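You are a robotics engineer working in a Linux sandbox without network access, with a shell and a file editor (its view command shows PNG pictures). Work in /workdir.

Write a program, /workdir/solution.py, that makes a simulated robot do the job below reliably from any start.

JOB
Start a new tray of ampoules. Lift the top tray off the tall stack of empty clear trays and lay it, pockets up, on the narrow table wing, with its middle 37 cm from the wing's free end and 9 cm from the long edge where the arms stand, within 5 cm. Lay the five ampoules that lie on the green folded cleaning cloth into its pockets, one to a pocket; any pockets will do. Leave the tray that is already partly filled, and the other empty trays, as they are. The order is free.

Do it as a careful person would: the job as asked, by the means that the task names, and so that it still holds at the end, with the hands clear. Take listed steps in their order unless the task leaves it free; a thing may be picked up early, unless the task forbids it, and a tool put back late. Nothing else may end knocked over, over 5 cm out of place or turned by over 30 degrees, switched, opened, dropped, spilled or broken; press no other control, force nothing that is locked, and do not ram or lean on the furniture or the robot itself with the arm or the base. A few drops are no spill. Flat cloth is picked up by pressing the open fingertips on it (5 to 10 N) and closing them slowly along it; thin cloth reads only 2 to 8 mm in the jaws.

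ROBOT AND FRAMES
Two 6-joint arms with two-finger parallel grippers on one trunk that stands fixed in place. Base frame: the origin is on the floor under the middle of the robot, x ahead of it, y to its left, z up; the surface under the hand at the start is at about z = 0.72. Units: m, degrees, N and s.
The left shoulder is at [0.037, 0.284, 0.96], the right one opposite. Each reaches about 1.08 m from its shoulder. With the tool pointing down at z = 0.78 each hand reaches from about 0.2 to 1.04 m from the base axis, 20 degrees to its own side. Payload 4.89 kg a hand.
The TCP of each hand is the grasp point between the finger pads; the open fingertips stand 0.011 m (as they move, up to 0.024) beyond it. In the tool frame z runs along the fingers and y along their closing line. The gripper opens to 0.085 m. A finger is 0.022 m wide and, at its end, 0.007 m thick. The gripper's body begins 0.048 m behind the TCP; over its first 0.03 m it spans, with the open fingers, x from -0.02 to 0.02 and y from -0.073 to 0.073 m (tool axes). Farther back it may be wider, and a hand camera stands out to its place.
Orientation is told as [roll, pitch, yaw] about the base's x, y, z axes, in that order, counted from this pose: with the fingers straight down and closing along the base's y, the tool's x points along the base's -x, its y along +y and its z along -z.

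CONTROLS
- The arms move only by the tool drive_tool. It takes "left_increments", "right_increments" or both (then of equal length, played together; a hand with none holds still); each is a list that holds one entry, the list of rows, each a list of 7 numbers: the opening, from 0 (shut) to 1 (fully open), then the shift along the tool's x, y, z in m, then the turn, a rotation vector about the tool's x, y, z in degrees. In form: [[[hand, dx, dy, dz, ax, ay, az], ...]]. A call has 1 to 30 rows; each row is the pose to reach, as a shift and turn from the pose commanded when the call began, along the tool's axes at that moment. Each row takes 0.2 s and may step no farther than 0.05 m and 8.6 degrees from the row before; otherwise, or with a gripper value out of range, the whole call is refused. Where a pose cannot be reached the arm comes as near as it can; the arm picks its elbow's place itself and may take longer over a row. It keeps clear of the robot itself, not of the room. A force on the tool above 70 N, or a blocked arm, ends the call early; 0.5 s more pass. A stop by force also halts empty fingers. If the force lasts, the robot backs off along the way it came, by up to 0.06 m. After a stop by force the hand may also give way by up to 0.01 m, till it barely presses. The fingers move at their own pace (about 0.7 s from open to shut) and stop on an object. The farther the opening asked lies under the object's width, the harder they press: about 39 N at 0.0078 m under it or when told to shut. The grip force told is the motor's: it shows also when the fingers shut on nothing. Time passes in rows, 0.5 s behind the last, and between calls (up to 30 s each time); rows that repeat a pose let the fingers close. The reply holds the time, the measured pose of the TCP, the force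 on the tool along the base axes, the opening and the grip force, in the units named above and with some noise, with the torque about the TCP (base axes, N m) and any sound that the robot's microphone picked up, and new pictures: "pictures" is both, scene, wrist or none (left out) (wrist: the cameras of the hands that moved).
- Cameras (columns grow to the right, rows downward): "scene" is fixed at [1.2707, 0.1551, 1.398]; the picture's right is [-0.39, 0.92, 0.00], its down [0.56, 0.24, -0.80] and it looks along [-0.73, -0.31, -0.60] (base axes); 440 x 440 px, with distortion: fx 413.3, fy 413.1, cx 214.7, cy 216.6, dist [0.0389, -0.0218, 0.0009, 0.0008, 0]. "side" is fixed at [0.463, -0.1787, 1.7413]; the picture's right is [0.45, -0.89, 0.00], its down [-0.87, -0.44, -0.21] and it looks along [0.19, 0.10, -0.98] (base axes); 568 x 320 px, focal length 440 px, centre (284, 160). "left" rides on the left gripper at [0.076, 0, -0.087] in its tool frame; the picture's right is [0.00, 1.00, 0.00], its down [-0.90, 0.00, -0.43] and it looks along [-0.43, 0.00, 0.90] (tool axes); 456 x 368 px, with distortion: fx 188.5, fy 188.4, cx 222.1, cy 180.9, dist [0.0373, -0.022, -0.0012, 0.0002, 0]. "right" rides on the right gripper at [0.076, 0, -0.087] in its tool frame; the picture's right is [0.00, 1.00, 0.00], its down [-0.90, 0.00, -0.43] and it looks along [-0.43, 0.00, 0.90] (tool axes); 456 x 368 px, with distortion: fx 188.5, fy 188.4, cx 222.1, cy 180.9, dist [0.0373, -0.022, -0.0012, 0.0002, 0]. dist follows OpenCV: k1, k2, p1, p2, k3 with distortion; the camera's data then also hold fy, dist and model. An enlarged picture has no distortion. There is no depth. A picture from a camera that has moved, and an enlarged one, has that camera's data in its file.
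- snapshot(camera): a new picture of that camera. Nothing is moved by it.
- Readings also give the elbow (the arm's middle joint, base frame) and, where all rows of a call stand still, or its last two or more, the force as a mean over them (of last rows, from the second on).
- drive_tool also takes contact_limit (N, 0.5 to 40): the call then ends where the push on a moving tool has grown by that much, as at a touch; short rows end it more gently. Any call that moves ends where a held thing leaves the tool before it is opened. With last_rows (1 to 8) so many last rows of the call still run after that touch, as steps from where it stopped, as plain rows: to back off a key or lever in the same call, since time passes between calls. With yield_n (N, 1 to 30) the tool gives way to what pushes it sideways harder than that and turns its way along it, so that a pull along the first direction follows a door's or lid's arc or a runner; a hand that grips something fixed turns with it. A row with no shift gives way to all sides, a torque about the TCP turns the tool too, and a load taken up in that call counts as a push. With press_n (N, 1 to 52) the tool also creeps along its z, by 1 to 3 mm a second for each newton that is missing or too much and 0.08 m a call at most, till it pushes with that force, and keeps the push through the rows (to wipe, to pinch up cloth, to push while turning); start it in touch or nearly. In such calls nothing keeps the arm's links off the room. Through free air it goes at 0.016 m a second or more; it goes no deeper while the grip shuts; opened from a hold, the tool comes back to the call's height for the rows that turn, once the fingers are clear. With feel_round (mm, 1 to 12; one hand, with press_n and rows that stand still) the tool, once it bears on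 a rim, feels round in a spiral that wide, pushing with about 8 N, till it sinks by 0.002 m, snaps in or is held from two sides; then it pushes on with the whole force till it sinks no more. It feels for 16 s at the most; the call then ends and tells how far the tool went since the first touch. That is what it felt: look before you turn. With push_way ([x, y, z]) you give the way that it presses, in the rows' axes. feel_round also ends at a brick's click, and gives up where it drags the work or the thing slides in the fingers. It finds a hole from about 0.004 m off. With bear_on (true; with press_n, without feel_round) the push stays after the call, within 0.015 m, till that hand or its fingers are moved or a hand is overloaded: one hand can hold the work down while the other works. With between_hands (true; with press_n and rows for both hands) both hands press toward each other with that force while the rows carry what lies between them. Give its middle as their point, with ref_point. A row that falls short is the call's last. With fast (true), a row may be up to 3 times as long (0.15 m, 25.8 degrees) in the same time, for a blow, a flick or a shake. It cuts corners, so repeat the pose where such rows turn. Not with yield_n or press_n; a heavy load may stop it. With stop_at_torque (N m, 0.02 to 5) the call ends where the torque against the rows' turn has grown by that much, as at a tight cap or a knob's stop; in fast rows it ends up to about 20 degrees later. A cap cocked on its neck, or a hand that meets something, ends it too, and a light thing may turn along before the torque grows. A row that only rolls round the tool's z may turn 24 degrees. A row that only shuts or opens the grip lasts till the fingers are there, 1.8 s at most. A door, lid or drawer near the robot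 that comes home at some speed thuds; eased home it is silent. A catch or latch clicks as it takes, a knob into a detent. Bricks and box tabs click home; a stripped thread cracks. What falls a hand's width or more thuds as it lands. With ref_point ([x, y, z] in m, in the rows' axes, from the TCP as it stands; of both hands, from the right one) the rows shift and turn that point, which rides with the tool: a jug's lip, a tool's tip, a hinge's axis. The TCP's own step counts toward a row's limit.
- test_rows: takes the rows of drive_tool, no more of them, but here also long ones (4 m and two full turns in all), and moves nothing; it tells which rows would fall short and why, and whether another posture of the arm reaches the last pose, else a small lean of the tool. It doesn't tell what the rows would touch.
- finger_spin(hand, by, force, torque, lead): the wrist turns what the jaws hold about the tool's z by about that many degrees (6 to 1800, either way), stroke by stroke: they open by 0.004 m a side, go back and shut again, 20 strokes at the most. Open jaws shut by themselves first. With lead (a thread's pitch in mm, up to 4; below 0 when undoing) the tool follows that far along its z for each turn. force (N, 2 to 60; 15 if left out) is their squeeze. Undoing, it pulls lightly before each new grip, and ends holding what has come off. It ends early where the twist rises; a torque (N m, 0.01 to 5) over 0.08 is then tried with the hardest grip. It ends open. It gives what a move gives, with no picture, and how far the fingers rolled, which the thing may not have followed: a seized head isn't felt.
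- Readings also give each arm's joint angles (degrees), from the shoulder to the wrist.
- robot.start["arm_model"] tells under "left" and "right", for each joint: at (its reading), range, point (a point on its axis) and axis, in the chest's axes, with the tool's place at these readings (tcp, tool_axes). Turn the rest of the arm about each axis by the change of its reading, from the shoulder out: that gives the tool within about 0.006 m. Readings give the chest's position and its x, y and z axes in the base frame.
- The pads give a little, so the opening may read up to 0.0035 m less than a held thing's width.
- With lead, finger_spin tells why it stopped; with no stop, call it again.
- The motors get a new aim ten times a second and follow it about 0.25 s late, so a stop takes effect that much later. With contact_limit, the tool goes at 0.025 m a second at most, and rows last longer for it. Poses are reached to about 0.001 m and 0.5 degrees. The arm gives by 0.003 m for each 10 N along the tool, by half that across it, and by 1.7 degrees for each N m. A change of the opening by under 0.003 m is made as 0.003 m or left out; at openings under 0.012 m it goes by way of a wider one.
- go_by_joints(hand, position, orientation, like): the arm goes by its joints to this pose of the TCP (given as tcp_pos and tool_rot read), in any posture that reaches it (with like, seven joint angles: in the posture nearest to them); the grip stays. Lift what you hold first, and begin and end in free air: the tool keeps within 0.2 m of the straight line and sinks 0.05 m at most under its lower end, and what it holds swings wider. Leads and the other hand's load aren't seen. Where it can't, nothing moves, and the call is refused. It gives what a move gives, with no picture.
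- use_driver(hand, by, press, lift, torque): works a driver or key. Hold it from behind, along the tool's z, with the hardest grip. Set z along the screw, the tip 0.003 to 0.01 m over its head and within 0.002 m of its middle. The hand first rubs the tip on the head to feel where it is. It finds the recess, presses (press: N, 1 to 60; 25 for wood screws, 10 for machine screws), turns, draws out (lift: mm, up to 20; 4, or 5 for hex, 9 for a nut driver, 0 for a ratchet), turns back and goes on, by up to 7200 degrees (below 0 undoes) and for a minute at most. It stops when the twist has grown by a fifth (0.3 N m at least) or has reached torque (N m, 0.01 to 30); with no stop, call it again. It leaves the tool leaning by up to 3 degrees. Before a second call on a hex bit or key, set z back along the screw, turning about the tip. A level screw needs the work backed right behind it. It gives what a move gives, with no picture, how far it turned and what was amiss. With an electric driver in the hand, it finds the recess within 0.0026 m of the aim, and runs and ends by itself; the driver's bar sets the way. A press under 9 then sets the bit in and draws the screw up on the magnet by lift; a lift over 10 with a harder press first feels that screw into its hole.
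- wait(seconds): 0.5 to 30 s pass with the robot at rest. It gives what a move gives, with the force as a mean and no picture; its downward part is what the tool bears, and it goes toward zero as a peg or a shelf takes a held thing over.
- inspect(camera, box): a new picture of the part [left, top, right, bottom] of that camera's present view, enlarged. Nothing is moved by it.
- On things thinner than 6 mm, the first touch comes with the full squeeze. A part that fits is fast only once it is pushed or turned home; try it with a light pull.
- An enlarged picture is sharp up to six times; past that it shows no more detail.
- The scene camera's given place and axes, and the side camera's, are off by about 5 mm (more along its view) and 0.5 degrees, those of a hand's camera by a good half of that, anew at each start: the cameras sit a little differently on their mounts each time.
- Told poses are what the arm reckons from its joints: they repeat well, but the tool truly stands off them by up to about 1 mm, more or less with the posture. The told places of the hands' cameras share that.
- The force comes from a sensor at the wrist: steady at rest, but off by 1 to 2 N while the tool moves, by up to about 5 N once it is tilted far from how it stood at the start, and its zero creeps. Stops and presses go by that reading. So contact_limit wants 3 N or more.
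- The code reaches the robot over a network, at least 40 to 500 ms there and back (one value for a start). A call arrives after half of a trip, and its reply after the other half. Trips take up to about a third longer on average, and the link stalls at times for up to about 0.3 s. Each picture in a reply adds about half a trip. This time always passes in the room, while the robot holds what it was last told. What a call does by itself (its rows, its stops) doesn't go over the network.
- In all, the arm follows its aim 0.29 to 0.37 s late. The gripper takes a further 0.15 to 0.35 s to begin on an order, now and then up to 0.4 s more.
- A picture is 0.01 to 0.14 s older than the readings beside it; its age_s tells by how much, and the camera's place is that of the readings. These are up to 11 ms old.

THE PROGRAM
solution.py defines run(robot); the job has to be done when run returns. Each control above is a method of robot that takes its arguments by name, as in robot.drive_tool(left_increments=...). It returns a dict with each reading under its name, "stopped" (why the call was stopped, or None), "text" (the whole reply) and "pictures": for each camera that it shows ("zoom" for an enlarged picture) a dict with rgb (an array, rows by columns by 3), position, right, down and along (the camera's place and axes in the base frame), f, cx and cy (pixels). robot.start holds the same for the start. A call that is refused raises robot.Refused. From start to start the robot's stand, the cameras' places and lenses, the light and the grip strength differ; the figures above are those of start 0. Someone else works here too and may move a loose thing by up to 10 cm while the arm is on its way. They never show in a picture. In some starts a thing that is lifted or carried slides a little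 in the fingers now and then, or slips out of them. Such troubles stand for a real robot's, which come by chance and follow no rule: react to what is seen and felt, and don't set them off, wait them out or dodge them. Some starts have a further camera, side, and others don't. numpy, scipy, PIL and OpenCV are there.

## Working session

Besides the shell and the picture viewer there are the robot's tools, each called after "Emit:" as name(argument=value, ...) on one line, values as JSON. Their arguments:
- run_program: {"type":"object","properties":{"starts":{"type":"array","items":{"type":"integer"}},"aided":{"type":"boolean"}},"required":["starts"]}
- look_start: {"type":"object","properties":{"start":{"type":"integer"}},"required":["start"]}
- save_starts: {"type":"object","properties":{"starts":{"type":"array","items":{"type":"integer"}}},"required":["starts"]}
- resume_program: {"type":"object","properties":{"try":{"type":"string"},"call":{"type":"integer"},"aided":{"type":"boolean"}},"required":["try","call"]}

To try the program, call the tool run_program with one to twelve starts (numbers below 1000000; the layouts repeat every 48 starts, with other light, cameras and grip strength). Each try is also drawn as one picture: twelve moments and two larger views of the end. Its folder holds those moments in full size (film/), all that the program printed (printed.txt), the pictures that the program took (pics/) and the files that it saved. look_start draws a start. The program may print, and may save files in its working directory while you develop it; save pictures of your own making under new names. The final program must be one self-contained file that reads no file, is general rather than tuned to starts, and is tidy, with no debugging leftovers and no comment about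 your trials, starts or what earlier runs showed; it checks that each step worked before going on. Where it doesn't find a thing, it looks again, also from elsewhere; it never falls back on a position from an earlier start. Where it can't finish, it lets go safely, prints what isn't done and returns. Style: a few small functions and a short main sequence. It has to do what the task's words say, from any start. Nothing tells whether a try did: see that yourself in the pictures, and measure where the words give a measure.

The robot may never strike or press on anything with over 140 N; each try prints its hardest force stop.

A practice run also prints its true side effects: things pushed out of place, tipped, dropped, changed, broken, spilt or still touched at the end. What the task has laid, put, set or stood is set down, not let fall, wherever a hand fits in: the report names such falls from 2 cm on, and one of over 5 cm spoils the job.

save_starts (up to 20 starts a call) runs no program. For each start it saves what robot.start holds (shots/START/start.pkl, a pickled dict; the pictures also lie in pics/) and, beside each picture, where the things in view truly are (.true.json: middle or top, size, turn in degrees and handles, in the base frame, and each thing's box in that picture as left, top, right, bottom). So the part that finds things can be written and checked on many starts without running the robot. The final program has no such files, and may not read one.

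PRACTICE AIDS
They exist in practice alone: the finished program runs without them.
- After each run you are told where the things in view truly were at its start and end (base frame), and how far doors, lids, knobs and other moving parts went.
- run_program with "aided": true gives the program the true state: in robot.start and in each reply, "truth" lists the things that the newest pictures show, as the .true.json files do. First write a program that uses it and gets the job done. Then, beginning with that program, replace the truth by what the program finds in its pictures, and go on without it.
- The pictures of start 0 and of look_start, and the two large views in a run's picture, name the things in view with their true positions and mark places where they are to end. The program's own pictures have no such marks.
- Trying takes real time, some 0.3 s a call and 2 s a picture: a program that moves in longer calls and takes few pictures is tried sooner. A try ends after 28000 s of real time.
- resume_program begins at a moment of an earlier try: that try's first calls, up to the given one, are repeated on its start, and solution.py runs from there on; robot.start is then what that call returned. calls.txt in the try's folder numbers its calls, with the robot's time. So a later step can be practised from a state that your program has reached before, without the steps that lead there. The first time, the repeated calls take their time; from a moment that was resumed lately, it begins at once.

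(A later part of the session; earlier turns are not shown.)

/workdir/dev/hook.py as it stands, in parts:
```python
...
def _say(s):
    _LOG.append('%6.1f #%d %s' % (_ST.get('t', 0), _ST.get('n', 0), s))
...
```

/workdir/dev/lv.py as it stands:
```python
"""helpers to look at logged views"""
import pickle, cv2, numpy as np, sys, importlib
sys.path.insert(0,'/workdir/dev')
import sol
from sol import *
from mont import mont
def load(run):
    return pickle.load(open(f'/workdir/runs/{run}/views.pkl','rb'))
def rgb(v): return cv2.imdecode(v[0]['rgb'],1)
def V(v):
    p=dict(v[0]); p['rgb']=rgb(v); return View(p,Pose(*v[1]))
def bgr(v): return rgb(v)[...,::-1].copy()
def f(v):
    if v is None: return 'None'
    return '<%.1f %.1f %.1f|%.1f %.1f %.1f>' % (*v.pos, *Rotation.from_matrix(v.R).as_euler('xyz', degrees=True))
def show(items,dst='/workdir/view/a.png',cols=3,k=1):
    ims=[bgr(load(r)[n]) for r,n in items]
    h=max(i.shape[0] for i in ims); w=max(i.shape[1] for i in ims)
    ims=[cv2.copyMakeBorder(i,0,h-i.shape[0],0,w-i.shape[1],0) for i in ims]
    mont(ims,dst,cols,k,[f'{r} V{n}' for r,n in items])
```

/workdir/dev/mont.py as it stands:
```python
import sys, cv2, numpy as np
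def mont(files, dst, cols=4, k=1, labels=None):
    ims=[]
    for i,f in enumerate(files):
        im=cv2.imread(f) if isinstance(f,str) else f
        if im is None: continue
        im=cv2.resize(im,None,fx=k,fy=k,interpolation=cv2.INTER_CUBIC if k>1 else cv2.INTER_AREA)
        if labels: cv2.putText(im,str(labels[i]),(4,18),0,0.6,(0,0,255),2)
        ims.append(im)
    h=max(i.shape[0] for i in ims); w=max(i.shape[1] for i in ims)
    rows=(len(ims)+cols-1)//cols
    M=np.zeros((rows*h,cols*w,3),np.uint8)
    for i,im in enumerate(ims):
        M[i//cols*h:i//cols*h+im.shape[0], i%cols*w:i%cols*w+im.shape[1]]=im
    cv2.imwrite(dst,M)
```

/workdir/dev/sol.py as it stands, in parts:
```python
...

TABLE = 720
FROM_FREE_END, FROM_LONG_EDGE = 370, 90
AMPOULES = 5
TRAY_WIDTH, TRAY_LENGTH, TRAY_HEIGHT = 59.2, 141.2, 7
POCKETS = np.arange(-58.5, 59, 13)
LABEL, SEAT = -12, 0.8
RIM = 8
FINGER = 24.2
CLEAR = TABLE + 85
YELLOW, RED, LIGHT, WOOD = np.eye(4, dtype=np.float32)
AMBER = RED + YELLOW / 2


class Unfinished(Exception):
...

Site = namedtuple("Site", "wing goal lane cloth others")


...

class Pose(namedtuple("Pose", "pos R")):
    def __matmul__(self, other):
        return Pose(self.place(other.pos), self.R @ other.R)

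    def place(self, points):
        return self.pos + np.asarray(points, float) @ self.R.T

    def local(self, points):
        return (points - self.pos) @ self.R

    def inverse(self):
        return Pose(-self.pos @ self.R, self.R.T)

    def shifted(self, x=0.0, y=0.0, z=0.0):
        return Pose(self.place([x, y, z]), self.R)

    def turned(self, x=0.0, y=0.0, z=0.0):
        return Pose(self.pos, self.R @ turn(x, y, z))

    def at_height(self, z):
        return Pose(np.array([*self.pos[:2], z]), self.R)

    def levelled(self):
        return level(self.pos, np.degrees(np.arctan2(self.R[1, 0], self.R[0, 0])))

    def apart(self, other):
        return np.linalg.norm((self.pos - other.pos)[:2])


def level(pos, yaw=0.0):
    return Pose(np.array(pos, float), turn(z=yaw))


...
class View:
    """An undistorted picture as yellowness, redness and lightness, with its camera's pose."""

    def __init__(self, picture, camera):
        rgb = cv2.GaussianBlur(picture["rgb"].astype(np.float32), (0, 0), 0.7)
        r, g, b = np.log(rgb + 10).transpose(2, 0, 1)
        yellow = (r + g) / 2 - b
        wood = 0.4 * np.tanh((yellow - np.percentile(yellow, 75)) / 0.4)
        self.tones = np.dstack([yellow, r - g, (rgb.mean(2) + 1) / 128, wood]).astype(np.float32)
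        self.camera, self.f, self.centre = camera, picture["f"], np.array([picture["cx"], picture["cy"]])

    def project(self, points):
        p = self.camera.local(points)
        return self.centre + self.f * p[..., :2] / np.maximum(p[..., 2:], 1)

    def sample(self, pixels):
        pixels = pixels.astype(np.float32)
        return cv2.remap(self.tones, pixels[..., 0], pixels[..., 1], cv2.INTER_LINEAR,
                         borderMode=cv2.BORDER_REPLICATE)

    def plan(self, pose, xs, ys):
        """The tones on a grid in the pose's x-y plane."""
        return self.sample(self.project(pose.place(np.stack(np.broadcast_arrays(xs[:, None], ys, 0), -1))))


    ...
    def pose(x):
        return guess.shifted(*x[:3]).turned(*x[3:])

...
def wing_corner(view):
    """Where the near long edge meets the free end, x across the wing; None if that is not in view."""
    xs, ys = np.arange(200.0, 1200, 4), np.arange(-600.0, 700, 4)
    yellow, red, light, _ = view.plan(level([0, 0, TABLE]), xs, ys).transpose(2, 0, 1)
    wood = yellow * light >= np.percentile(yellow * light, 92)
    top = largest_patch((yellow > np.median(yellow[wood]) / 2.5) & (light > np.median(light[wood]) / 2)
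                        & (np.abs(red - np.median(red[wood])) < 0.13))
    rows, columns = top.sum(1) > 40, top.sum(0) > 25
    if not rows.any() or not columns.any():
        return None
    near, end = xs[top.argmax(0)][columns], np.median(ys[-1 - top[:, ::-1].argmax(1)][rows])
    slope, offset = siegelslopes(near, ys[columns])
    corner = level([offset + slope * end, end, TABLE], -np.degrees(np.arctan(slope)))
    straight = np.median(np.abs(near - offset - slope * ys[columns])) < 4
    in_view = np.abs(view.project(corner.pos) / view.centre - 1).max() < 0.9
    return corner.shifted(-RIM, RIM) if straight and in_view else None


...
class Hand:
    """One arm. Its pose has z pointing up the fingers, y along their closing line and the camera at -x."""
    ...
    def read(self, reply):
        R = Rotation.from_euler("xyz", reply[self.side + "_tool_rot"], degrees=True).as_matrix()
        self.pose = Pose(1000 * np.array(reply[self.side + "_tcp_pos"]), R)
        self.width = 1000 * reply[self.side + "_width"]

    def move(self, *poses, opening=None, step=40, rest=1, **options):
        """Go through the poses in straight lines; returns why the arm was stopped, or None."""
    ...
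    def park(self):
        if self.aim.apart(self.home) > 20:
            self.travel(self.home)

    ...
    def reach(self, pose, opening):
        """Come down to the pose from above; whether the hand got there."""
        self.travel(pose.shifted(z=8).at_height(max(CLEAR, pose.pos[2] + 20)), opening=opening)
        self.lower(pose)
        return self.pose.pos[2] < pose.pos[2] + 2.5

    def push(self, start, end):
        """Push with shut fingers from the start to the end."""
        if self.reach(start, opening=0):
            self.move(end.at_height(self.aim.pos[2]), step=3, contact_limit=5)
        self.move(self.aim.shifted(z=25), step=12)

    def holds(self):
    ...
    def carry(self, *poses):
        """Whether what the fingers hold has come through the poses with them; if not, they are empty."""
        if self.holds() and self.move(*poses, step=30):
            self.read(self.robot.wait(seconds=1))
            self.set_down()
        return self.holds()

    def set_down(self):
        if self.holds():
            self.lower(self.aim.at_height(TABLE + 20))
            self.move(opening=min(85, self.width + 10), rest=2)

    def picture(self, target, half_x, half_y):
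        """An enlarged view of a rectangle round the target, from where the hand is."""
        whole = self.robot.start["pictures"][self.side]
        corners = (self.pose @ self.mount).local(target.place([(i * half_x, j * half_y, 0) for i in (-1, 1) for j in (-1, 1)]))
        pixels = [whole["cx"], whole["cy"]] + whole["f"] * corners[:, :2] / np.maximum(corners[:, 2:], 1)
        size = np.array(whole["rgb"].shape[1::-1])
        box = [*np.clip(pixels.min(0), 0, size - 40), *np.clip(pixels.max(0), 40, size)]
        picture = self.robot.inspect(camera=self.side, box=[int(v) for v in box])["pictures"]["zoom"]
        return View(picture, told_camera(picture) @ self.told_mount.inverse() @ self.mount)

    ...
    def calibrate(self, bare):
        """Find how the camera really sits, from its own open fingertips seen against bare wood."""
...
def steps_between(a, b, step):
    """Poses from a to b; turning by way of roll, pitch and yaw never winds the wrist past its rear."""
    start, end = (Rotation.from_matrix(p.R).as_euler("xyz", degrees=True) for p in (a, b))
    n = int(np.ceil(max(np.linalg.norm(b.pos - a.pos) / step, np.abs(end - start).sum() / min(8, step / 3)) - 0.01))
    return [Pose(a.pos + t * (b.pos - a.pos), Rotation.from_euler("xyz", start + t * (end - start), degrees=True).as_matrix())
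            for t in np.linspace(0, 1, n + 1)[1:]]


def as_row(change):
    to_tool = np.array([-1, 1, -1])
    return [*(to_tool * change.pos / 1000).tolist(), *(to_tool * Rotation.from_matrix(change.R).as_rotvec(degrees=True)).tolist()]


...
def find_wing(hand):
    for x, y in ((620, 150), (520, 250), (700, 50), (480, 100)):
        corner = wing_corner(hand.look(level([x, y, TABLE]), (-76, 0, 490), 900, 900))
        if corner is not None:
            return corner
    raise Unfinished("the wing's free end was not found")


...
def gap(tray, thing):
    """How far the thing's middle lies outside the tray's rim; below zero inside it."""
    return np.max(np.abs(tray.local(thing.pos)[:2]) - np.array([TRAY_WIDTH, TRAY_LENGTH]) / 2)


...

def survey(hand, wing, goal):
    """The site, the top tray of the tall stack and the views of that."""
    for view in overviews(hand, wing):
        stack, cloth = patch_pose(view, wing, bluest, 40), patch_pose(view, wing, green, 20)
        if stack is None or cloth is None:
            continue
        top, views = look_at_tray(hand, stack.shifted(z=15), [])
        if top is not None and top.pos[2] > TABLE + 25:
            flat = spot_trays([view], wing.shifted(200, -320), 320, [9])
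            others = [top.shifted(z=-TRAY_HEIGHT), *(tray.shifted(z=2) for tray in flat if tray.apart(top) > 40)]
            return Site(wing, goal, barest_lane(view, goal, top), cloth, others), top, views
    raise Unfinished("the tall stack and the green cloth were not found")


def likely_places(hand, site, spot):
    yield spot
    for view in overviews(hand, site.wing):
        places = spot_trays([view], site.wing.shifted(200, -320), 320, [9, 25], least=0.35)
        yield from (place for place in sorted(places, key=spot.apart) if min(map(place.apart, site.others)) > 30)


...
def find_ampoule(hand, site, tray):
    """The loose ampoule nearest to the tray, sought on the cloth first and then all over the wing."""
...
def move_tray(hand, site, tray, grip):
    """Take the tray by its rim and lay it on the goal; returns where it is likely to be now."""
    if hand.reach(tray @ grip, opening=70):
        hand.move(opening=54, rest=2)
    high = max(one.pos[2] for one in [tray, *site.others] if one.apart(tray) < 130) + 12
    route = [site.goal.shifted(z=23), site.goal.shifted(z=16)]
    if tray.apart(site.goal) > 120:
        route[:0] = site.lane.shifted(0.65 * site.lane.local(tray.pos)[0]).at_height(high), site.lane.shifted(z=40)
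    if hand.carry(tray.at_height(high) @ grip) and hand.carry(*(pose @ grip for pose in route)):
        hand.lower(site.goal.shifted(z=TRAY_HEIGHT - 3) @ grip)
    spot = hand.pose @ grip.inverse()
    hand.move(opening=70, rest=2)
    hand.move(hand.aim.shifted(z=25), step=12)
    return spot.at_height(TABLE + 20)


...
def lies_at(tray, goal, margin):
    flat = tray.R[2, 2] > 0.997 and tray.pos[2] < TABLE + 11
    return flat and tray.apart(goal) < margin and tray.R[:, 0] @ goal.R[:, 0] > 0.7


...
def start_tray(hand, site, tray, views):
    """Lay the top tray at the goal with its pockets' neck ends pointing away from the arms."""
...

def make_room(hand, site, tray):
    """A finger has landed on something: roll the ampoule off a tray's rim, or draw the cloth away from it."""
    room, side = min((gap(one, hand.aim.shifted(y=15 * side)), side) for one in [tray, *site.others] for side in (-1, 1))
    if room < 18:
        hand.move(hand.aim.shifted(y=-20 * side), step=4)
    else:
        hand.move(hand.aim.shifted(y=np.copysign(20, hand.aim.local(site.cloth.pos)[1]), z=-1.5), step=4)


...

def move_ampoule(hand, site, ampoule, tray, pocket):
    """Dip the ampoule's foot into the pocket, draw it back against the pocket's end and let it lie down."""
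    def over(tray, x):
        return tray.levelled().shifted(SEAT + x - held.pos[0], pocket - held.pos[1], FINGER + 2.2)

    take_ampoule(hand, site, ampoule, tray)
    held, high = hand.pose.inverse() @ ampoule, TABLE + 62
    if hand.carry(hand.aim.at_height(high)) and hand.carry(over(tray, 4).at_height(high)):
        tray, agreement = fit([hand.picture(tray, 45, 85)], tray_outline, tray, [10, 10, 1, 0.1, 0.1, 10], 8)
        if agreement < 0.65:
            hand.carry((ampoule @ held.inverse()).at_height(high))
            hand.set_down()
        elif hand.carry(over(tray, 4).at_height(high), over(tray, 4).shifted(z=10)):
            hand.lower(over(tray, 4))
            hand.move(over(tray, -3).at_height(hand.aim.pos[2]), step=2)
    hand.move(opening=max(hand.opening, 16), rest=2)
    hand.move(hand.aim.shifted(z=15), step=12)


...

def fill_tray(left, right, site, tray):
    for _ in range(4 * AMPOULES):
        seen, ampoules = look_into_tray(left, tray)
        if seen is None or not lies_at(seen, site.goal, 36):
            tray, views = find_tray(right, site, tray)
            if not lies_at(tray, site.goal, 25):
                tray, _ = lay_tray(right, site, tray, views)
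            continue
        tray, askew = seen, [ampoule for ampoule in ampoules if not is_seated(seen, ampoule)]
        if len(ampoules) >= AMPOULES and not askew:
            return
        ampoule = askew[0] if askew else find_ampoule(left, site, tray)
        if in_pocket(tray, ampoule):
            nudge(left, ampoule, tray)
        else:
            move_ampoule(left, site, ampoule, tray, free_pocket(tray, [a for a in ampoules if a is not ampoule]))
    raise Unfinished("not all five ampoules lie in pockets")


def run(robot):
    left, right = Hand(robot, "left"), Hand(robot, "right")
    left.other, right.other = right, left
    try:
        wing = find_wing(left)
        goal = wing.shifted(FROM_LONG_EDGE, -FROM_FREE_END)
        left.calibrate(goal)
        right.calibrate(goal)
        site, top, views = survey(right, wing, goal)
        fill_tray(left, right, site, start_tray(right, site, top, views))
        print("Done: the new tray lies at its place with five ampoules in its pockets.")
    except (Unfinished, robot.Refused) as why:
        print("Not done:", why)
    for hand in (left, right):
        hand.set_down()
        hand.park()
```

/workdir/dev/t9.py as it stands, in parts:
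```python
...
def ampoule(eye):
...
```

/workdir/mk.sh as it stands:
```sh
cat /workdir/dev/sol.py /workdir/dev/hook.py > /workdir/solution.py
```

```bash
cd /workdir/dev; python3 -c "
from lv import *
show([('028_start3',n) for n in (15,16,17)]+[('028_start4',n) for n in (14,15,25)],cols=3,k=1)"
```

```text
(no output)
```

View /workdir/view/a.png

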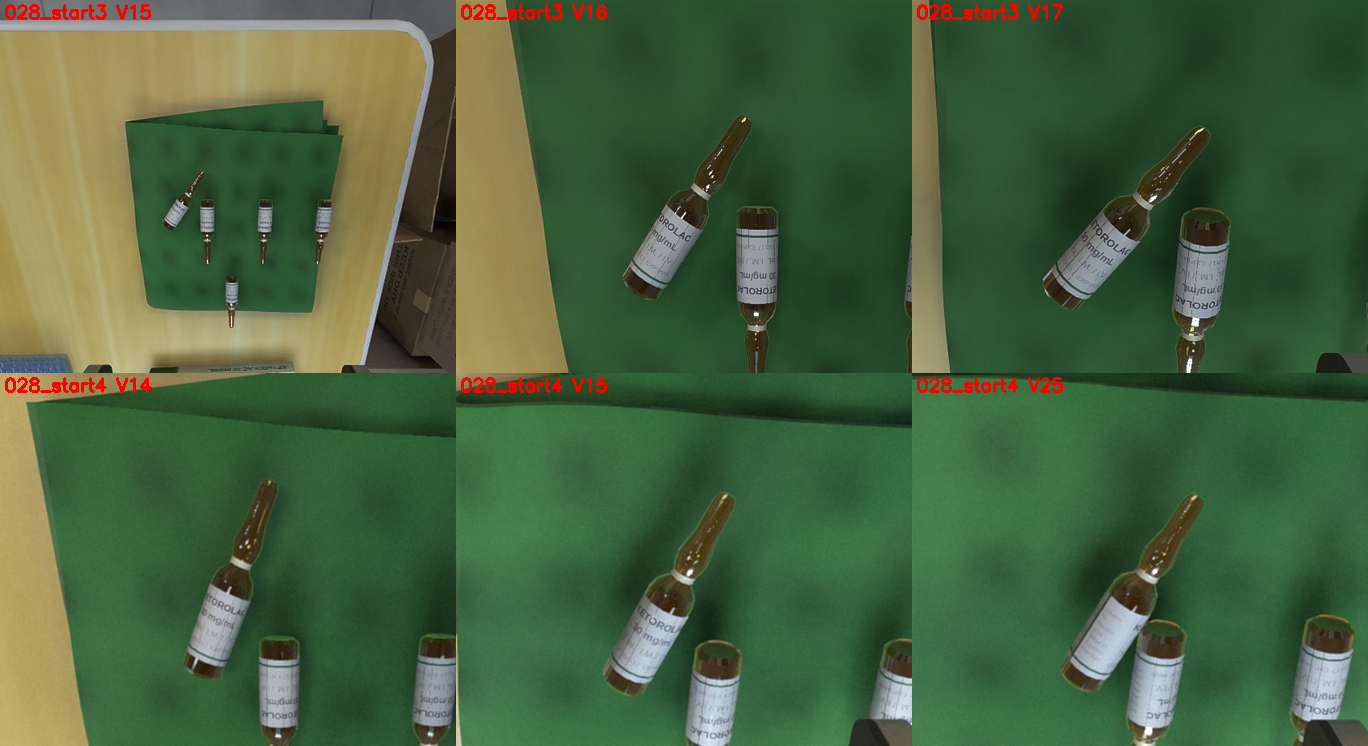

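```bash
cd /workdir/dev; python3 - <<'E'
s=open('sol.py').read()
def rep(a,b):
    global s
    assert s.count(a)==1,(a,s.count(a))
    s=s.replace(a,b)
rep('''        """Push with shut fingers from the start to the end."""
        if self.reach(start, opening=0):
            self.move(end.at_height(self.aim.pos[2]), step=3, contact_limit=5)
        self.move(self.aim.shifted(z=25), step=12)
''','''        """Push with shut fingers from the start to the end; whether they found room at the start."""
        down = self.reach(start, opening=0)
        if down:
            self.move(end.at_height(self.aim.pos[2]), step=3, contact_limit=5)
        self.rise()
        return down

    def rise(self):
        self.move(self.aim.shifted(z=25), step=12)
''')
rep('''    hand.move(opening=70, rest=2)
    hand.move(hand.aim.shifted(z=25), step=12)
''','''    hand.move(opening=70, rest=2)
    hand.rise()
''')
a=s.index('def make_room'); b=s.index('def move_ampoule')
s=s[:a]+'''def make_room(hand, site, ampoule, tray):
    """Roll a hemmed-in ampoule off a tray's rim, draw the cloth away from it, or push it out lengthwise."""
    room, side = min((gap(one, hand.aim.shifted(y=15 * side)), side)
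                     for one in [tray, *site.others] for side in (-1, 1))
    if room < 18:
        hand.move(hand.aim.shifted(y=-20 * side), step=4)
    elif ampoule.pos[2] < TABLE + 12 and ampoule.apart(site.cloth) < 125:
        hand.move(hand.aim.shifted(y=np.copysign(20, hand.aim.local(site.cloth.pos)[1]), z=-1.5), step=4)
    else:
        hand.rise()
        line = ampoule.levelled().shifted(z=FINGER - 3)
        if not hand.push(line.shifted(-40), line.shifted(5)):
            hand.push(line.shifted(40), line.shifted(-5))


def take_ampoule(hand, site, ampoule, tray):
    """Grip its body so that its foot will hang lower; if the fingers meet something else, only make room."""
    grip = ampoule.shifted(-7).levelled().turned(y=10).shifted(z=FINGER - 3)
    if gap(tray, ampoule) < 3:
        grip = grip.at_height(max(grip.pos[2], tray.pos[2] + FINGER + 1.5))
    if hand.reach(grip, opening=23):
        hand.move(opening=4, rest=2)
        if hand.width < 12.5:
            return
        hand.move(opening=max(23, hand.width + 5), rest=2)
    make_room(hand, site, ampoule, tray)


'''+s[b:]
rep('''    hand.move(opening=max(hand.opening, 16), rest=2)
    hand.move(hand.aim.shifted(z=15), step=12)
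''','''    hand.move(opening=max(hand.opening, 16), rest=2)
    hand.rise()
''')
open('sol.py','w').write(s)
E
cat > crowd.py <<'E'

# ======== practice: ampoules lie close together ========
def _run(robot):
    rng = np.random.default_rng(int(robot.start['pictures']['scene']['rgb'].sum()) + 2)
    left, right = Hand(robot, "left"), Hand(robot, "right")
    left.other, right.other = right, left
    wing = find_wing(left); goal = wing.shifted(FROM_LONG_EDGE, -FROM_FREE_END)
    left.calibrate(goal); right.calibrate(goal)
    site, top, views = survey(right, wing, goal)
    try:
        tray = start_tray(right, site, top, views)
        for towards in (tray, tray.shifted(y=600)):
            a = find_ampoule(left, site, towards); take_ampoule(left, site, a, tray); held = left.pose.inverse() @ a
            d, dx, yaw = rng.uniform(12, 22), rng.uniform(-15, 15), rng.choice([0, 180]) + rng.uniform(-12, 12)
            to = a.levelled().shifted(dx, (45 - d) * (1 if towards is tray else -1)).turned(z=yaw); print('beside', round(d), round(dx), round(yaw), end='; ')
            left.carry(left.aim.at_height(TABLE + 62), (to @ held.inverse()).at_height(TABLE + 62)); left.set_down(); left.rise()
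        _say('SWITCH'); fill_tray(left, right, site, tray); print('Done')
    except Unfinished as why:
        print('Not done:', why)
    for hand in (left, right):
        hand.set_down(); hand.park()
E
cd ..; cat dev/sol.py dev/hook.py dev/crowd.py > solution.py
```

```text
(no output)
```

Emit:
run_program(starts=[2,3,4,5], aided=true)

```text
start 2: the program ran to its end; ended at 594 s after 324 calls; force stops 0; side effects: none; picture: runs/029_start2/film.png
truly, at the start (base frame, m): empty ampoule tray middle [0.806, -0.079, 0.771], turned -88.0 degrees; narrow table wing top [0.69, -0.03, 0.72], turned -90.0 degrees; ampoule middle [0.636, 0.095, 0.745], turned -90.0 degrees; empty ampoule tray top [0.806, -0.079, 0.768], turned -88.0 degrees; ampoule middle [0.636, 0.14, 0.745], turned -90.0 degrees; ampoule middle [0.636, 0.185, 0.745], turned -90.0 degrees; ampoule middle [0.636, 0.23, 0.745], turned -90.0 degrees; ampoule middle [0.696, 0.16, 0.745], turned -90.0 degrees; long carton flap middle [0.646, -0.378, 0.798], turned to 204.1 degrees (shut 0.0, open 170.0); empty ampoule tray middle [0.739, -0.252, 0.73], turned -179.0 degrees; empty ampoule tray middle [0.74, -0.252, 0.723], turned -178.0 degrees; folded cleaning cloth middle [0.63, 0.16, 0.73], turned -90.0 degrees; ampoule middle [0.675, -0.154, 0.726], turned -87.0 degrees; ampoule middle [0.674, -0.141, 0.726], turned -87.0 degrees; begun ampoule tray middle [0.674, -0.148, 0.723], turned -87.0 degrees; ampoule middle [0.673, -0.128, 0.726], turned -87.0 degrees
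truly, at the end (base frame, m): empty ampoule tray middle [0.581, -0.075, 0.723], turned -88.0 degrees; narrow table wing top [0.69, -0.03, 0.72], turned -90.0 degrees; ampoule middle [0.582, -0.133, 0.726], turned -88.0 degrees; empty ampoule tray top [0.581, -0.075, 0.721], turned -88.0 degrees; ampoule middle [0.582, -0.107, 0.726], turned 93.0 degrees; ampoule middle [0.582, -0.081, 0.726], turned -88.0 degrees; ampoule middle [0.58, -0.055, 0.726], turned -89.0 degrees; ampoule middle [0.579, -0.029, 0.726], turned 91.0 degrees; short carton flap middle [0.513, -0.559, 0.824], turned to 3.9 degrees (shut 0.0, open 170.0); ampoule middle [0.604, -0.467, 0.779], turned 79.0 degrees; ampoule middle [0.547, -0.535, 0.769], turned -104.0 degrees; ampoule middle [0.596, -0.524, 0.78], turned -21.0 degrees; ampoule middle [0.571, -0.562, 0.778], turned -66.0 degrees; ampoule middle [0.57, -0.551, 0.775], turned -67.0 degrees; ampoule middle [0.622, -0.478, 0.778], turned 106.0 degrees; ampoule middle [0.618, -0.47, 0.772], turned 101.0 degrees
truly, parts that move: long carton flap turns from 0 (shut) to 170 (open) degrees: 204.1 at the start, 204.1 to 204.1 on the way, 204.1 at the end; short carton flap turns from 0 (shut) to 170 (open) degrees: 3.9 at the start, 3.9 to 3.9 on the way, 3.9 at the end; carton side panel turns from 86 (shut) to 0 (open) degrees: 0.9 at the start, 0.9 to 0.9 on the way, 0.9 at the end; carton front panel turns from 86 (shut) to 0 (open) degrees: 0.9 at the start, 0.7 to 1 on the way, 0.9 at the end; carton side panel turns from 86 (shut) to 0 (open) degrees: 0.9 at the start, 0.9 to 0.9 on the way, 0.9 at the end; carton end flap turns from 0 (shut) to 92 (open) degrees: 0 at the start, 0 to 0 on the way, 0 at the end; carton side panel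 turns from 86 (shut) to 0 (open) degrees: 0.9 at the start, 0.9 to 0.9 on the way, 0.9 at the end; carton side panel turns from 86 (shut) to 0 (open) degrees: 0.9 at the start, 0.9 to 0.9 on the way, 0.9 at the end
beside 16 -10 -5; beside 20 9 -5; Done
t 594.0 trays 1 amps 11 nudges 1 slips 0

start 3: the program ran to its end; ended at 379 s after 231 calls; force stops 0; side effects: none; picture: runs/029_start3/film.png
truly, at the start (base frame, m): empty ampoule tray middle [0.906, -0.129, 0.771], turned -88.0 degrees; narrow table wing top [0.79, -0.08, 0.72], turned -90.0 degrees; ampoule middle [0.736, 0.045, 0.745], turned -90.0 degrees; empty ampoule tray top [0.906, -0.129, 0.768], turned -88.0 degrees; ampoule middle [0.736, 0.09, 0.745], turned -90.0 degrees; ampoule middle [0.736, 0.135, 0.745], turned -90.0 degrees; ampoule middle [0.736, 0.18, 0.745], turned -90.0 degrees; ampoule middle [0.796, 0.11, 0.745], turned -90.0 degrees; long carton flap middle [0.746, -0.428, 0.798], turned to 204.1 degrees (shut 0.0, open 170.0); folded cleaning cloth middle [0.73, 0.11, 0.73], turned -90.0 degrees; ampoule middle [0.775, -0.204, 0.726], turned -87.0 degrees; ampoule middle [0.774, -0.191, 0.726], turned -87.0 degrees; ampoule middle [0.773, -0.178, 0.726], turned -87.0 degrees; begun ampoule tray middle [0.774, -0.198, 0.723], turned -87.0 degrees; ampoule middle [0.773, -0.165, 0.726], turned -87.0 degrees; ampoule middle [0.772, -0.152, 0.726], turned -87.0 degrees
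truly, at the end (base frame, m): empty ampoule tray middle [0.684, -0.121, 0.723], turned -89.0 degrees; narrow table wing top [0.79, -0.08, 0.72], turned -90.0 degrees; ampoule middle [0.685, -0.18, 0.726], turned 91.0 degrees; empty ampoule tray top [0.684, -0.121, 0.721], turned -89.0 degrees; ampoule middle [0.684, -0.154, 0.726], turned 90.0 degrees; ampoule middle [0.685, -0.128, 0.726], turned -89.0 degrees; ampoule middle [0.682, -0.076, 0.726], turned -89.0 degrees; ampoule middle [0.683, -0.102, 0.726], turned -88.0 degrees; short carton flap middle [0.613, -0.609, 0.824], turned to 3.9 degrees (shut 0.0, open 170.0); ampoule middle [0.639, -0.54, 0.769], turned -29.0 degrees; ampoule middle [0.658, -0.532, 0.776], turned -54.0 degrees; ampoule middle [0.667, -0.5, 0.774], turned 80.0 degrees; ampoule middle [0.658, -0.553, 0.773], turned 87.0 degrees; ampoule middle [0.668, -0.535, 0.769], turned -53.0 degrees; ampoule middle [0.679, -0.493, 0.769], turned -90.0 degrees; ampoule middle [0.692, -0.508, 0.769], turned -86.0 degrees
truly, parts that move: long carton flap turns from 0 (shut) to 170 (open) degrees: 204.1 at the start, 204.1 to 204.1 on the way, 204.1 at the end; short carton flap turns from 0 (shut) to 170 (open) degrees: 3.9 at the start, 3.9 to 3.9 on the way, 3.9 at the end; carton side panel turns from 86 (shut) to 0 (open) degrees: 0.9 at the start, 0.9 to 0.9 on the way, 0.9 at the end; carton front panel turns from 86 (shut) to 0 (open) degrees: 0.9 at the start, 0.9 to 0.9 on the way, 0.9 at the end; carton end flap turns from 0 (shut) to 92 (open) degrees: 0 at the start, 0 to 0 on the way, 0 at the end; carton end flap turns from 0 (shut) to 92 (open) degrees: 0 at the start, 0 to 0 on the way, 0 at the end; carton end flap turns from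 0 (shut) to 92 (open) degrees: 0 at the start, 0 to 0 on the way, 0 at the end
beside 18 -7 5; beside 20 9 9; Done
t 378.8 trays 2 amps 7 nudges 0 slips 1

start 4: the program ran to its end; ended at 388 s after 217 calls; force stops 0; side effects: none; picture: runs/029_start4/film.png
truly, at the start (base frame, m): empty ampoule tray middle [0.806, -0.129, 0.771], turned -88.0 degrees; narrow table wing top [0.69, -0.08, 0.72], turned -90.0 degrees; ampoule middle [0.636, 0.045, 0.745], turned -90.0 degrees; empty ampoule tray top [0.806, -0.129, 0.768], turned -88.0 degrees; ampoule middle [0.636, 0.09, 0.745], turned -90.0 degrees; ampoule middle [0.636, 0.135, 0.745], turned -90.0 degrees; ampoule middle [0.636, 0.18, 0.745], turned -90.0 degrees; ampoule middle [0.696, 0.11, 0.745], turned -90.0 degrees; long carton flap middle [0.646, -0.428, 0.798], turned to 204.1 degrees (shut 0.0, open 170.0); ampoule middle [0.679, -0.51, 0.779], turned -40.0 degrees; ampoule middle [0.694, -0.511, 0.781], turned 138.0 degrees; ampoule middle [0.645, -0.526, 0.776], turned 96.0 degrees; ampoule middle [0.678, -0.523, 0.776], turned -42.0 degrees; ampoule middle [0.604, -0.517, 0.779], turned 79.0 degrees; empty ampoule tray middle [0.74, -0.302, 0.73], turned -179.0 degrees; ampoule middle [0.682, -0.534, 0.779], turned -25.0 degrees
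truly, at the end (base frame, m): empty ampoule tray middle [0.584, -0.123, 0.723], turned -89.0 degrees; narrow table wing top [0.69, -0.08, 0.72], turned -90.0 degrees; ampoule middle [0.584, -0.182, 0.726], turned -89.0 degrees; empty ampoule tray top [0.584, -0.123, 0.721], turned -89.0 degrees; ampoule middle [0.583, -0.078, 0.726], turned 90.0 degrees; ampoule middle [0.584, -0.156, 0.726], turned -88.0 degrees; ampoule middle [0.583, -0.104, 0.726], turned -89.0 degrees; ampoule middle [0.584, -0.13, 0.726], turned -90.0 degrees; short carton flap middle [0.514, -0.609, 0.824], turned to 3.9 degrees (shut 0.0, open 170.0); ampoule middle [0.558, -0.532, 0.776], turned -54.0 degrees; ampoule middle [0.539, -0.54, 0.769], turned -29.0 degrees; ampoule middle [0.604, -0.517, 0.779], turned 79.0 degrees; ampoule middle [0.568, -0.535, 0.769], turned -53.0 degrees; long carton flap middle [0.646, -0.428, 0.798], turned to 204.1 degrees (shut 0.0, open 170.0); ampoule middle [0.558, -0.553, 0.773], turned 87.0 degrees; ampoule middle [0.553, -0.575, 0.769], turned 84.0 degrees
truly, parts that move: long carton flap turns from 0 (shut) to 170 (open) degrees: 204.1 at the start, 204.1 to 204.1 on the way, 204.1 at the end; short carton flap turns from 0 (shut) to 170 (open) degrees: 3.9 at the start, 3.9 to 3.9 on the way, 3.9 at the end; carton side panel turns from 86 (shut) to 0 (open) degrees: 0.9 at the start, 0.9 to 0.9 on the way, 0.9 at the end; carton front panel turns from 86 (shut) to 0 (open) degrees: 0.9 at the start, 0.9 to 0.9 on the way, 0.9 at the end; carton end flap turns from 0 (shut) to 92 (open) degrees: 0 at the start, 0 to 0 on the way, 0 at the end; carton end flap turns from 0 (shut) to 92 (open) degrees: 0 at the start, 0 to 0 on the way, 0 at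 the end; carton side panel turns from 86 (shut) to 0 (open) degrees: 0.9 at the start, 0.9 to 0.9 on the way, 0.9 at the end; carton side panel turns from 86 (shut) to 0 (open) degrees: 0.9 at the start, 0.9 to 0.9 on the way, 0.9 at the end
beside 15 14 172; beside 17 -2 2; Done
t 388.3 trays 1 amps 7 nudges 0 slips 0

start 5: the program ran to its end; ended at 400 s after 244 calls; force stops 0; side effects: none; picture: runs/029_start5/film.png
truly, at the start (base frame, m): empty ampoule tray middle [0.856, -0.129, 0.771], turned -88.0 degrees; narrow table wing top [0.74, -0.08, 0.72], turned -90.0 degrees; ampoule middle [0.686, 0.045, 0.745], turned -90.0 degrees; empty ampoule tray top [0.856, -0.129, 0.768], turned -88.0 degrees; ampoule middle [0.686, 0.09, 0.745], turned -90.0 degrees; ampoule middle [0.686, 0.135, 0.745], turned -90.0 degrees; ampoule middle [0.686, 0.18, 0.745], turned -90.0 degrees; ampoule middle [0.746, 0.11, 0.745], turned -90.0 degrees; ampoule middle [0.723, -0.178, 0.726], turned -87.0 degrees; ampoule middle [0.724, -0.191, 0.726], turned -87.0 degrees; ampoule middle [0.723, -0.165, 0.726], turned -87.0 degrees; ampoule middle [0.725, -0.204, 0.726], turned -87.0 degrees; ampoule middle [0.722, -0.152, 0.726], turned -87.0 degrees; ampoule middle [0.721, -0.139, 0.726], turned -87.0 degrees; begun ampoule tray middle [0.724, -0.198, 0.723], turned -87.0 degrees; long carton flap middle [0.696, -0.428, 0.798], turned to 204.1 degrees (shut 0.0, open 170.0)
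truly, at the end (base frame, m): empty ampoule tray middle [0.633, -0.126, 0.723], turned -89.0 degrees; narrow table wing top [0.74, -0.08, 0.72], turned -90.0 degrees; ampoule middle [0.634, -0.184, 0.726], turned -88.0 degrees; empty ampoule tray top [0.633, -0.126, 0.721], turned -89.0 degrees; ampoule middle [0.633, -0.132, 0.726], turned -89.0 degrees; ampoule middle [0.634, -0.158, 0.726], turned -88.0 degrees; ampoule middle [0.632, -0.08, 0.726], turned -89.0 degrees; ampoule middle [0.632, -0.106, 0.726], turned -89.0 degrees; short carton flap middle [0.563, -0.609, 0.824], turned to 3.9 degrees (shut 0.0, open 170.0); ampoule middle [0.608, -0.532, 0.776], turned -54.0 degrees; ampoule middle [0.608, -0.553, 0.773], turned 87.0 degrees; ampoule middle [0.654, -0.517, 0.779], turned 79.0 degrees; long carton flap middle [0.696, -0.428, 0.798], turned to 204.1 degrees (shut 0.0, open 170.0); ampoule middle [0.631, -0.568, 0.78], turned -113.0 degrees; ampoule middle [0.646, -0.574, 0.78], turned -21.0 degrees; ampoule middle [0.668, -0.52, 0.772], turned 101.0 degrees
truly, parts that move: long carton flap turns from 0 (shut) to 170 (open) degrees: 204.1 at the start, 204.1 to 204.1 on the way, 204.1 at the end; short carton flap turns from 0 (shut) to 170 (open) degrees: 3.9 at the start, 3.9 to 3.9 on the way, 3.9 at the end; carton end flap turns from 0 (shut) to 92 (open) degrees: 0 at the start, 0 to 0 on the way, 0 at the end; carton side panel turns from 86 (shut) to 0 (open) degrees: 0.9 at the start, 0.9 to 0.9 on the way, 0.9 at the end; carton side panel turns from 86 (shut) to 0 (open) degrees: 0.9 at the start, 0.9 to 0.9 on the way, 0.9 at the end; carton front panel turns from 86 (shut) to 0 (open) degrees: 0.9 at the start, 0.9 to 0.9 on the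 way, 0.9 at the end; carton end flap turns from 0 (shut) to 92 (open) degrees: 0 at the start, 0 to 0 on the way, 0 at the end; carton end flap turns from 0 (shut) to 92 (open) degrees: 0 at the start, 0 to 0 on the way, 0 at the end
beside 16 -9 -11; beside 15 0 -7; Done
t 399.8 trays 1 amps 8 nudges 0 slips 0
```

```bash
cd /workdir/dev; python3 al.py 029_start2 | grep -v "TRAY" | cut -c1-130 | head -40
```

```text
== 029_start2
  77.8 #41   l 7 rows open 4 -> [623.4 123.6 765.9] [-0.2, 10.9, -5.4] w 10.4 gf 12.0 F [0.8, -0.1, 1.4] lim STOP the force on the
 106.3 #56   l 7 rows open 4 -> [644.6 205.1 765.8] [0.1, 10.0, -5.5] w 10.4 gf 9.7 F [1.4, 1.1, 1.3] lim STOP the force on the to
 126.1 #69 m   move (34.1 199.2 19.4 p0.4 y-6) -58.50] V18
 162.3 #91 m   move (40.1 235.6 18.9 p0.4 y0) -32.50] V24
 169.6 #94   l 4 rows open 23 -> [633.3 159.1 767.5] [-0.4, 9.8, -1.3] w 23.1 gf 0.3 F [1.1, -0.1, -0.3] lim STOP the force on the
 202.6 #113    move (177.7 181.0 -3.2 p1.5 y77) -32.50] V29
 210.2 #115   l 11 rows open 23 -> [771.8  99.4 762.8] [0.0, 9.7, 75.5] w 23.6 gf 0.0 F [1.4, 0.5, 0.8] lim STOP the force on the 
 244.6 #134    move (81.6 235.0 18.2 p0.4 y-0) -32.50] V34
 280.8 #156    move (38.0 265.2 18.7 p0.5 y1) -6.50] V40
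 286.9 #159   l 4 rows open 23 -> [634.9 187.8 775.7] [0.0, 9.9, -1.1] w 22.8 gf 0.0 F [1.3, -0.1, 1.7] lim STOP the force on the 
 319.7 #178    move (80.1 265.1 17.7 p0.5 y1) -6.50] V45
 326.6 #181   l 4 rows open 23 -> [676.8 186.8 767.5] [-0.1, 10.4, -1.0] w 23.6 gf 0.1 F [1.7, 1.7, 1.6] lim STOP the force on the
 347.0 #195    nudge (3.9 -7.1 1.8 p-3.3 y-2)
 376.9 #210    move (64.2 275.4 17.3 p0.3 y-2) 19.50] V53
 418.0 #236    move (201.9 213.1 -4.9 p3.0 y79) 45.50] V61
 425.7 #238   l 11 rows open 23 -> [777.8 141.9 763. ] [-0.1, 10.0, 80.7] w 23.1 gf 0.3 F [0.6, 1.2, 0.8] lim STOP the force on th
 460.7 #257    move (206.4 254.0 -6.2 p6.6 y80) 45.50] V66
 468.4 #259   l 11 rows open 23 -> [781.1 182.4 763.1] [0.1, 10.0, 80.9] w 22.8 gf 0.2 F [1.2, 1.2, 0.9] lim STOP the force on the
 503.0 #278    move (210.5 295.0 -5.0 p0.4 y74) 45.50] V71
 510.6 #280   l 11 rows open 23 -> [783.1 224.3 762.7] [-0.3, 9.8, 75.2] w 22.8 gf 0.0 F [-0.1, 0.4, 1.5] lim STOP the force on th
 557.3 #307    move (224.1 333.3 -4.0 p1.7 y74) 45.50] V80
```

```bash
cd /workdir/dev; python3 - <<'E'
s=open('sol.py').read()
def rep(a,b):
    global s
    assert s.count(a)==1,(a,s.count(a))
    s=s.replace(a,b)
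rep('''TABLE = 720
FROM_FREE_END, FROM_LONG_EDGE = 370, 90
AMPOULES = 5
TRAY_WIDTH, TRAY_LENGTH, TRAY_HEIGHT = 59.2, 141.2, 7
POCKETS = np.arange(-58.5, 59, 13)
LABEL, SEAT = -12, 0.8
RIM = 8
FINGER = 24.2
CLEAR = TABLE + 85
''','''AMPOULES = 5
FROM_FREE_END, FROM_LONG_EDGE = 370, 90
TABLE = 720                          # height of the wing's top
EDGING = 8                           # width of the white band round the wing's wood
TRAY_WIDTH, TRAY_LENGTH, TRAY_HEIGHT = 59.2, 141.2, 7
POCKETS = np.arange(-58.5, 59, 13)   # y of the pockets in the tray's frame
SEAT = 0.8                           # x of a seated ampoule in the tray's frame
LABEL = -12                          # x of the label in the ampoule's frame
FINGER = 24.2                        # how far the shut fingertips stand beyond the TCP
CLEAR = TABLE + 85                   # TCP height at which the fingers pass over all that is on the wing
''')
rep("corner.shifted(-RIM, RIM)","corner.shifted(-EDGING, EDGING)")
rep('''Site = namedtuple("Site", "wing goal lane cloth others")
''','''class Site(namedtuple("Site", "wing goal lane cloth others")):
    """Poses on the wing. The others are the trays to leave alone, first the one under the top of the tall stack."""
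''')
rep('''    """An undistorted picture as yellowness, redness and lightness, with its camera's pose."""''',
    '''    """An undistorted picture as yellowness, redness, lightness and yellowness beside the wood's."""''')
rep('''        corners = (self.pose @ self.mount).local(target.place([(i * half_x, j * half_y, 0) for i in (-1, 1) for j in (-1, 1)]))
''','''        corners = target.place([(i * half_x, j * half_y, 0) for i in (-1, 1) for j in (-1, 1)])
        corners = (self.pose @ self.mount).local(corners)
''')
rep('''    n = int(np.ceil(max(np.linalg.norm(b.pos - a.pos) / step, np.abs(end - start).sum() / min(8, step / 3)) - 0.01))
    return [Pose(a.pos + t * (b.pos - a.pos), Rotation.from_euler("xyz", start + t * (end - start), degrees=True).as_matrix())
            for t in np.linspace(0, 1, n + 1)[1:]]
''','''    n = int(np.ceil(max(np.linalg.norm(b.pos - a.pos) / step, np.abs(end - start).sum() / min(8, step / 3)) - 0.01))
    return [Pose(a.pos + t * (b.pos - a.pos), roll_pitch_yaw(start + t * (end - start)))
            for t in np.linspace(0, 1, n + 1)[1:]]
''')
rep('''        R = Rotation.from_euler("xyz", reply[self.side + "_tool_rot"], degrees=True).as_matrix()
        self.pose = Pose(1000 * np.array(reply[self.side + "_tcp_pos"]), R)
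''','''        self.pose = Pose(1000 * np.array(reply[self.side + "_tcp_pos"]), roll_pitch_yaw(reply[self.side + "_tool_rot"]))
''')
rep('''class Pose(namedtuple''','''def roll_pitch_yaw(angles):
    return Rotation.from_euler("xyz", angles, degrees=True).as_matrix()


class Pose(namedtuple''')
rep('''    return [*(to_tool * change.pos / 1000).tolist(), *(to_tool * Rotation.from_matrix(change.R).as_rotvec(degrees=True)).tolist()]
''','''    shift, rotation = change.pos / 1000, Rotation.from_matrix(change.R).as_rotvec(degrees=True)
    return (to_tool * [shift, rotation]).ravel().tolist()
''')
rep('''def survey(hand, wing, goal):
    """The site, the top tray of the tall stack and the views of that."""
''','''def survey(hand, wing, goal):
    """The site, the top tray of the tall stack and the views of that tray."""
''')
rep('''def likely_places(hand, site, spot):
''','''def likely_places(hand, site, spot):
    """The spot, then all that looks like a tray where none is known to be."""
''')
rep('''def fill_tray(left, right, site, tray):
''','''def fill_tray(left, right, site, tray):
    """Look into the tray and put one thing right, till it lies at the goal with all ampoules seated."""
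''')
rep("not lies_at(seen, site.goal, 36)","not lies_at(seen, site.goal, 30)")
rep('''    try:
        wing = find_wing(left)''','''    undone = "laying and filling the new tray"
    try:
        wing = find_wing(left)''')
rep('''        fill_tray(left, right, site, start_tray(right, site, top, views))
''','''        tray = start_tray(right, site, top, views)
        undone = "filling the new tray"
        fill_tray(left, right, site, tray)
''')
rep('''print("Not done:", why)''','''print(f"Not done: {undone}; {why}.")''')
open('sol.py','w').write(s)
E
awk 'length>120{print FILENAME":"NR": "length}' sol.py; python3 -m pyflakes sol.py 2>&1 | head; python3 -c "
import sol, numpy as np
print(sol.as_row(sol.level([10,20,30],5)))"; cd ..; sh mk.sh
```

```text
python3.13: No module named pyflakes
[-0.01, 0.02, -0.03, -0.0, 0.0, -4.999999999999999]
```

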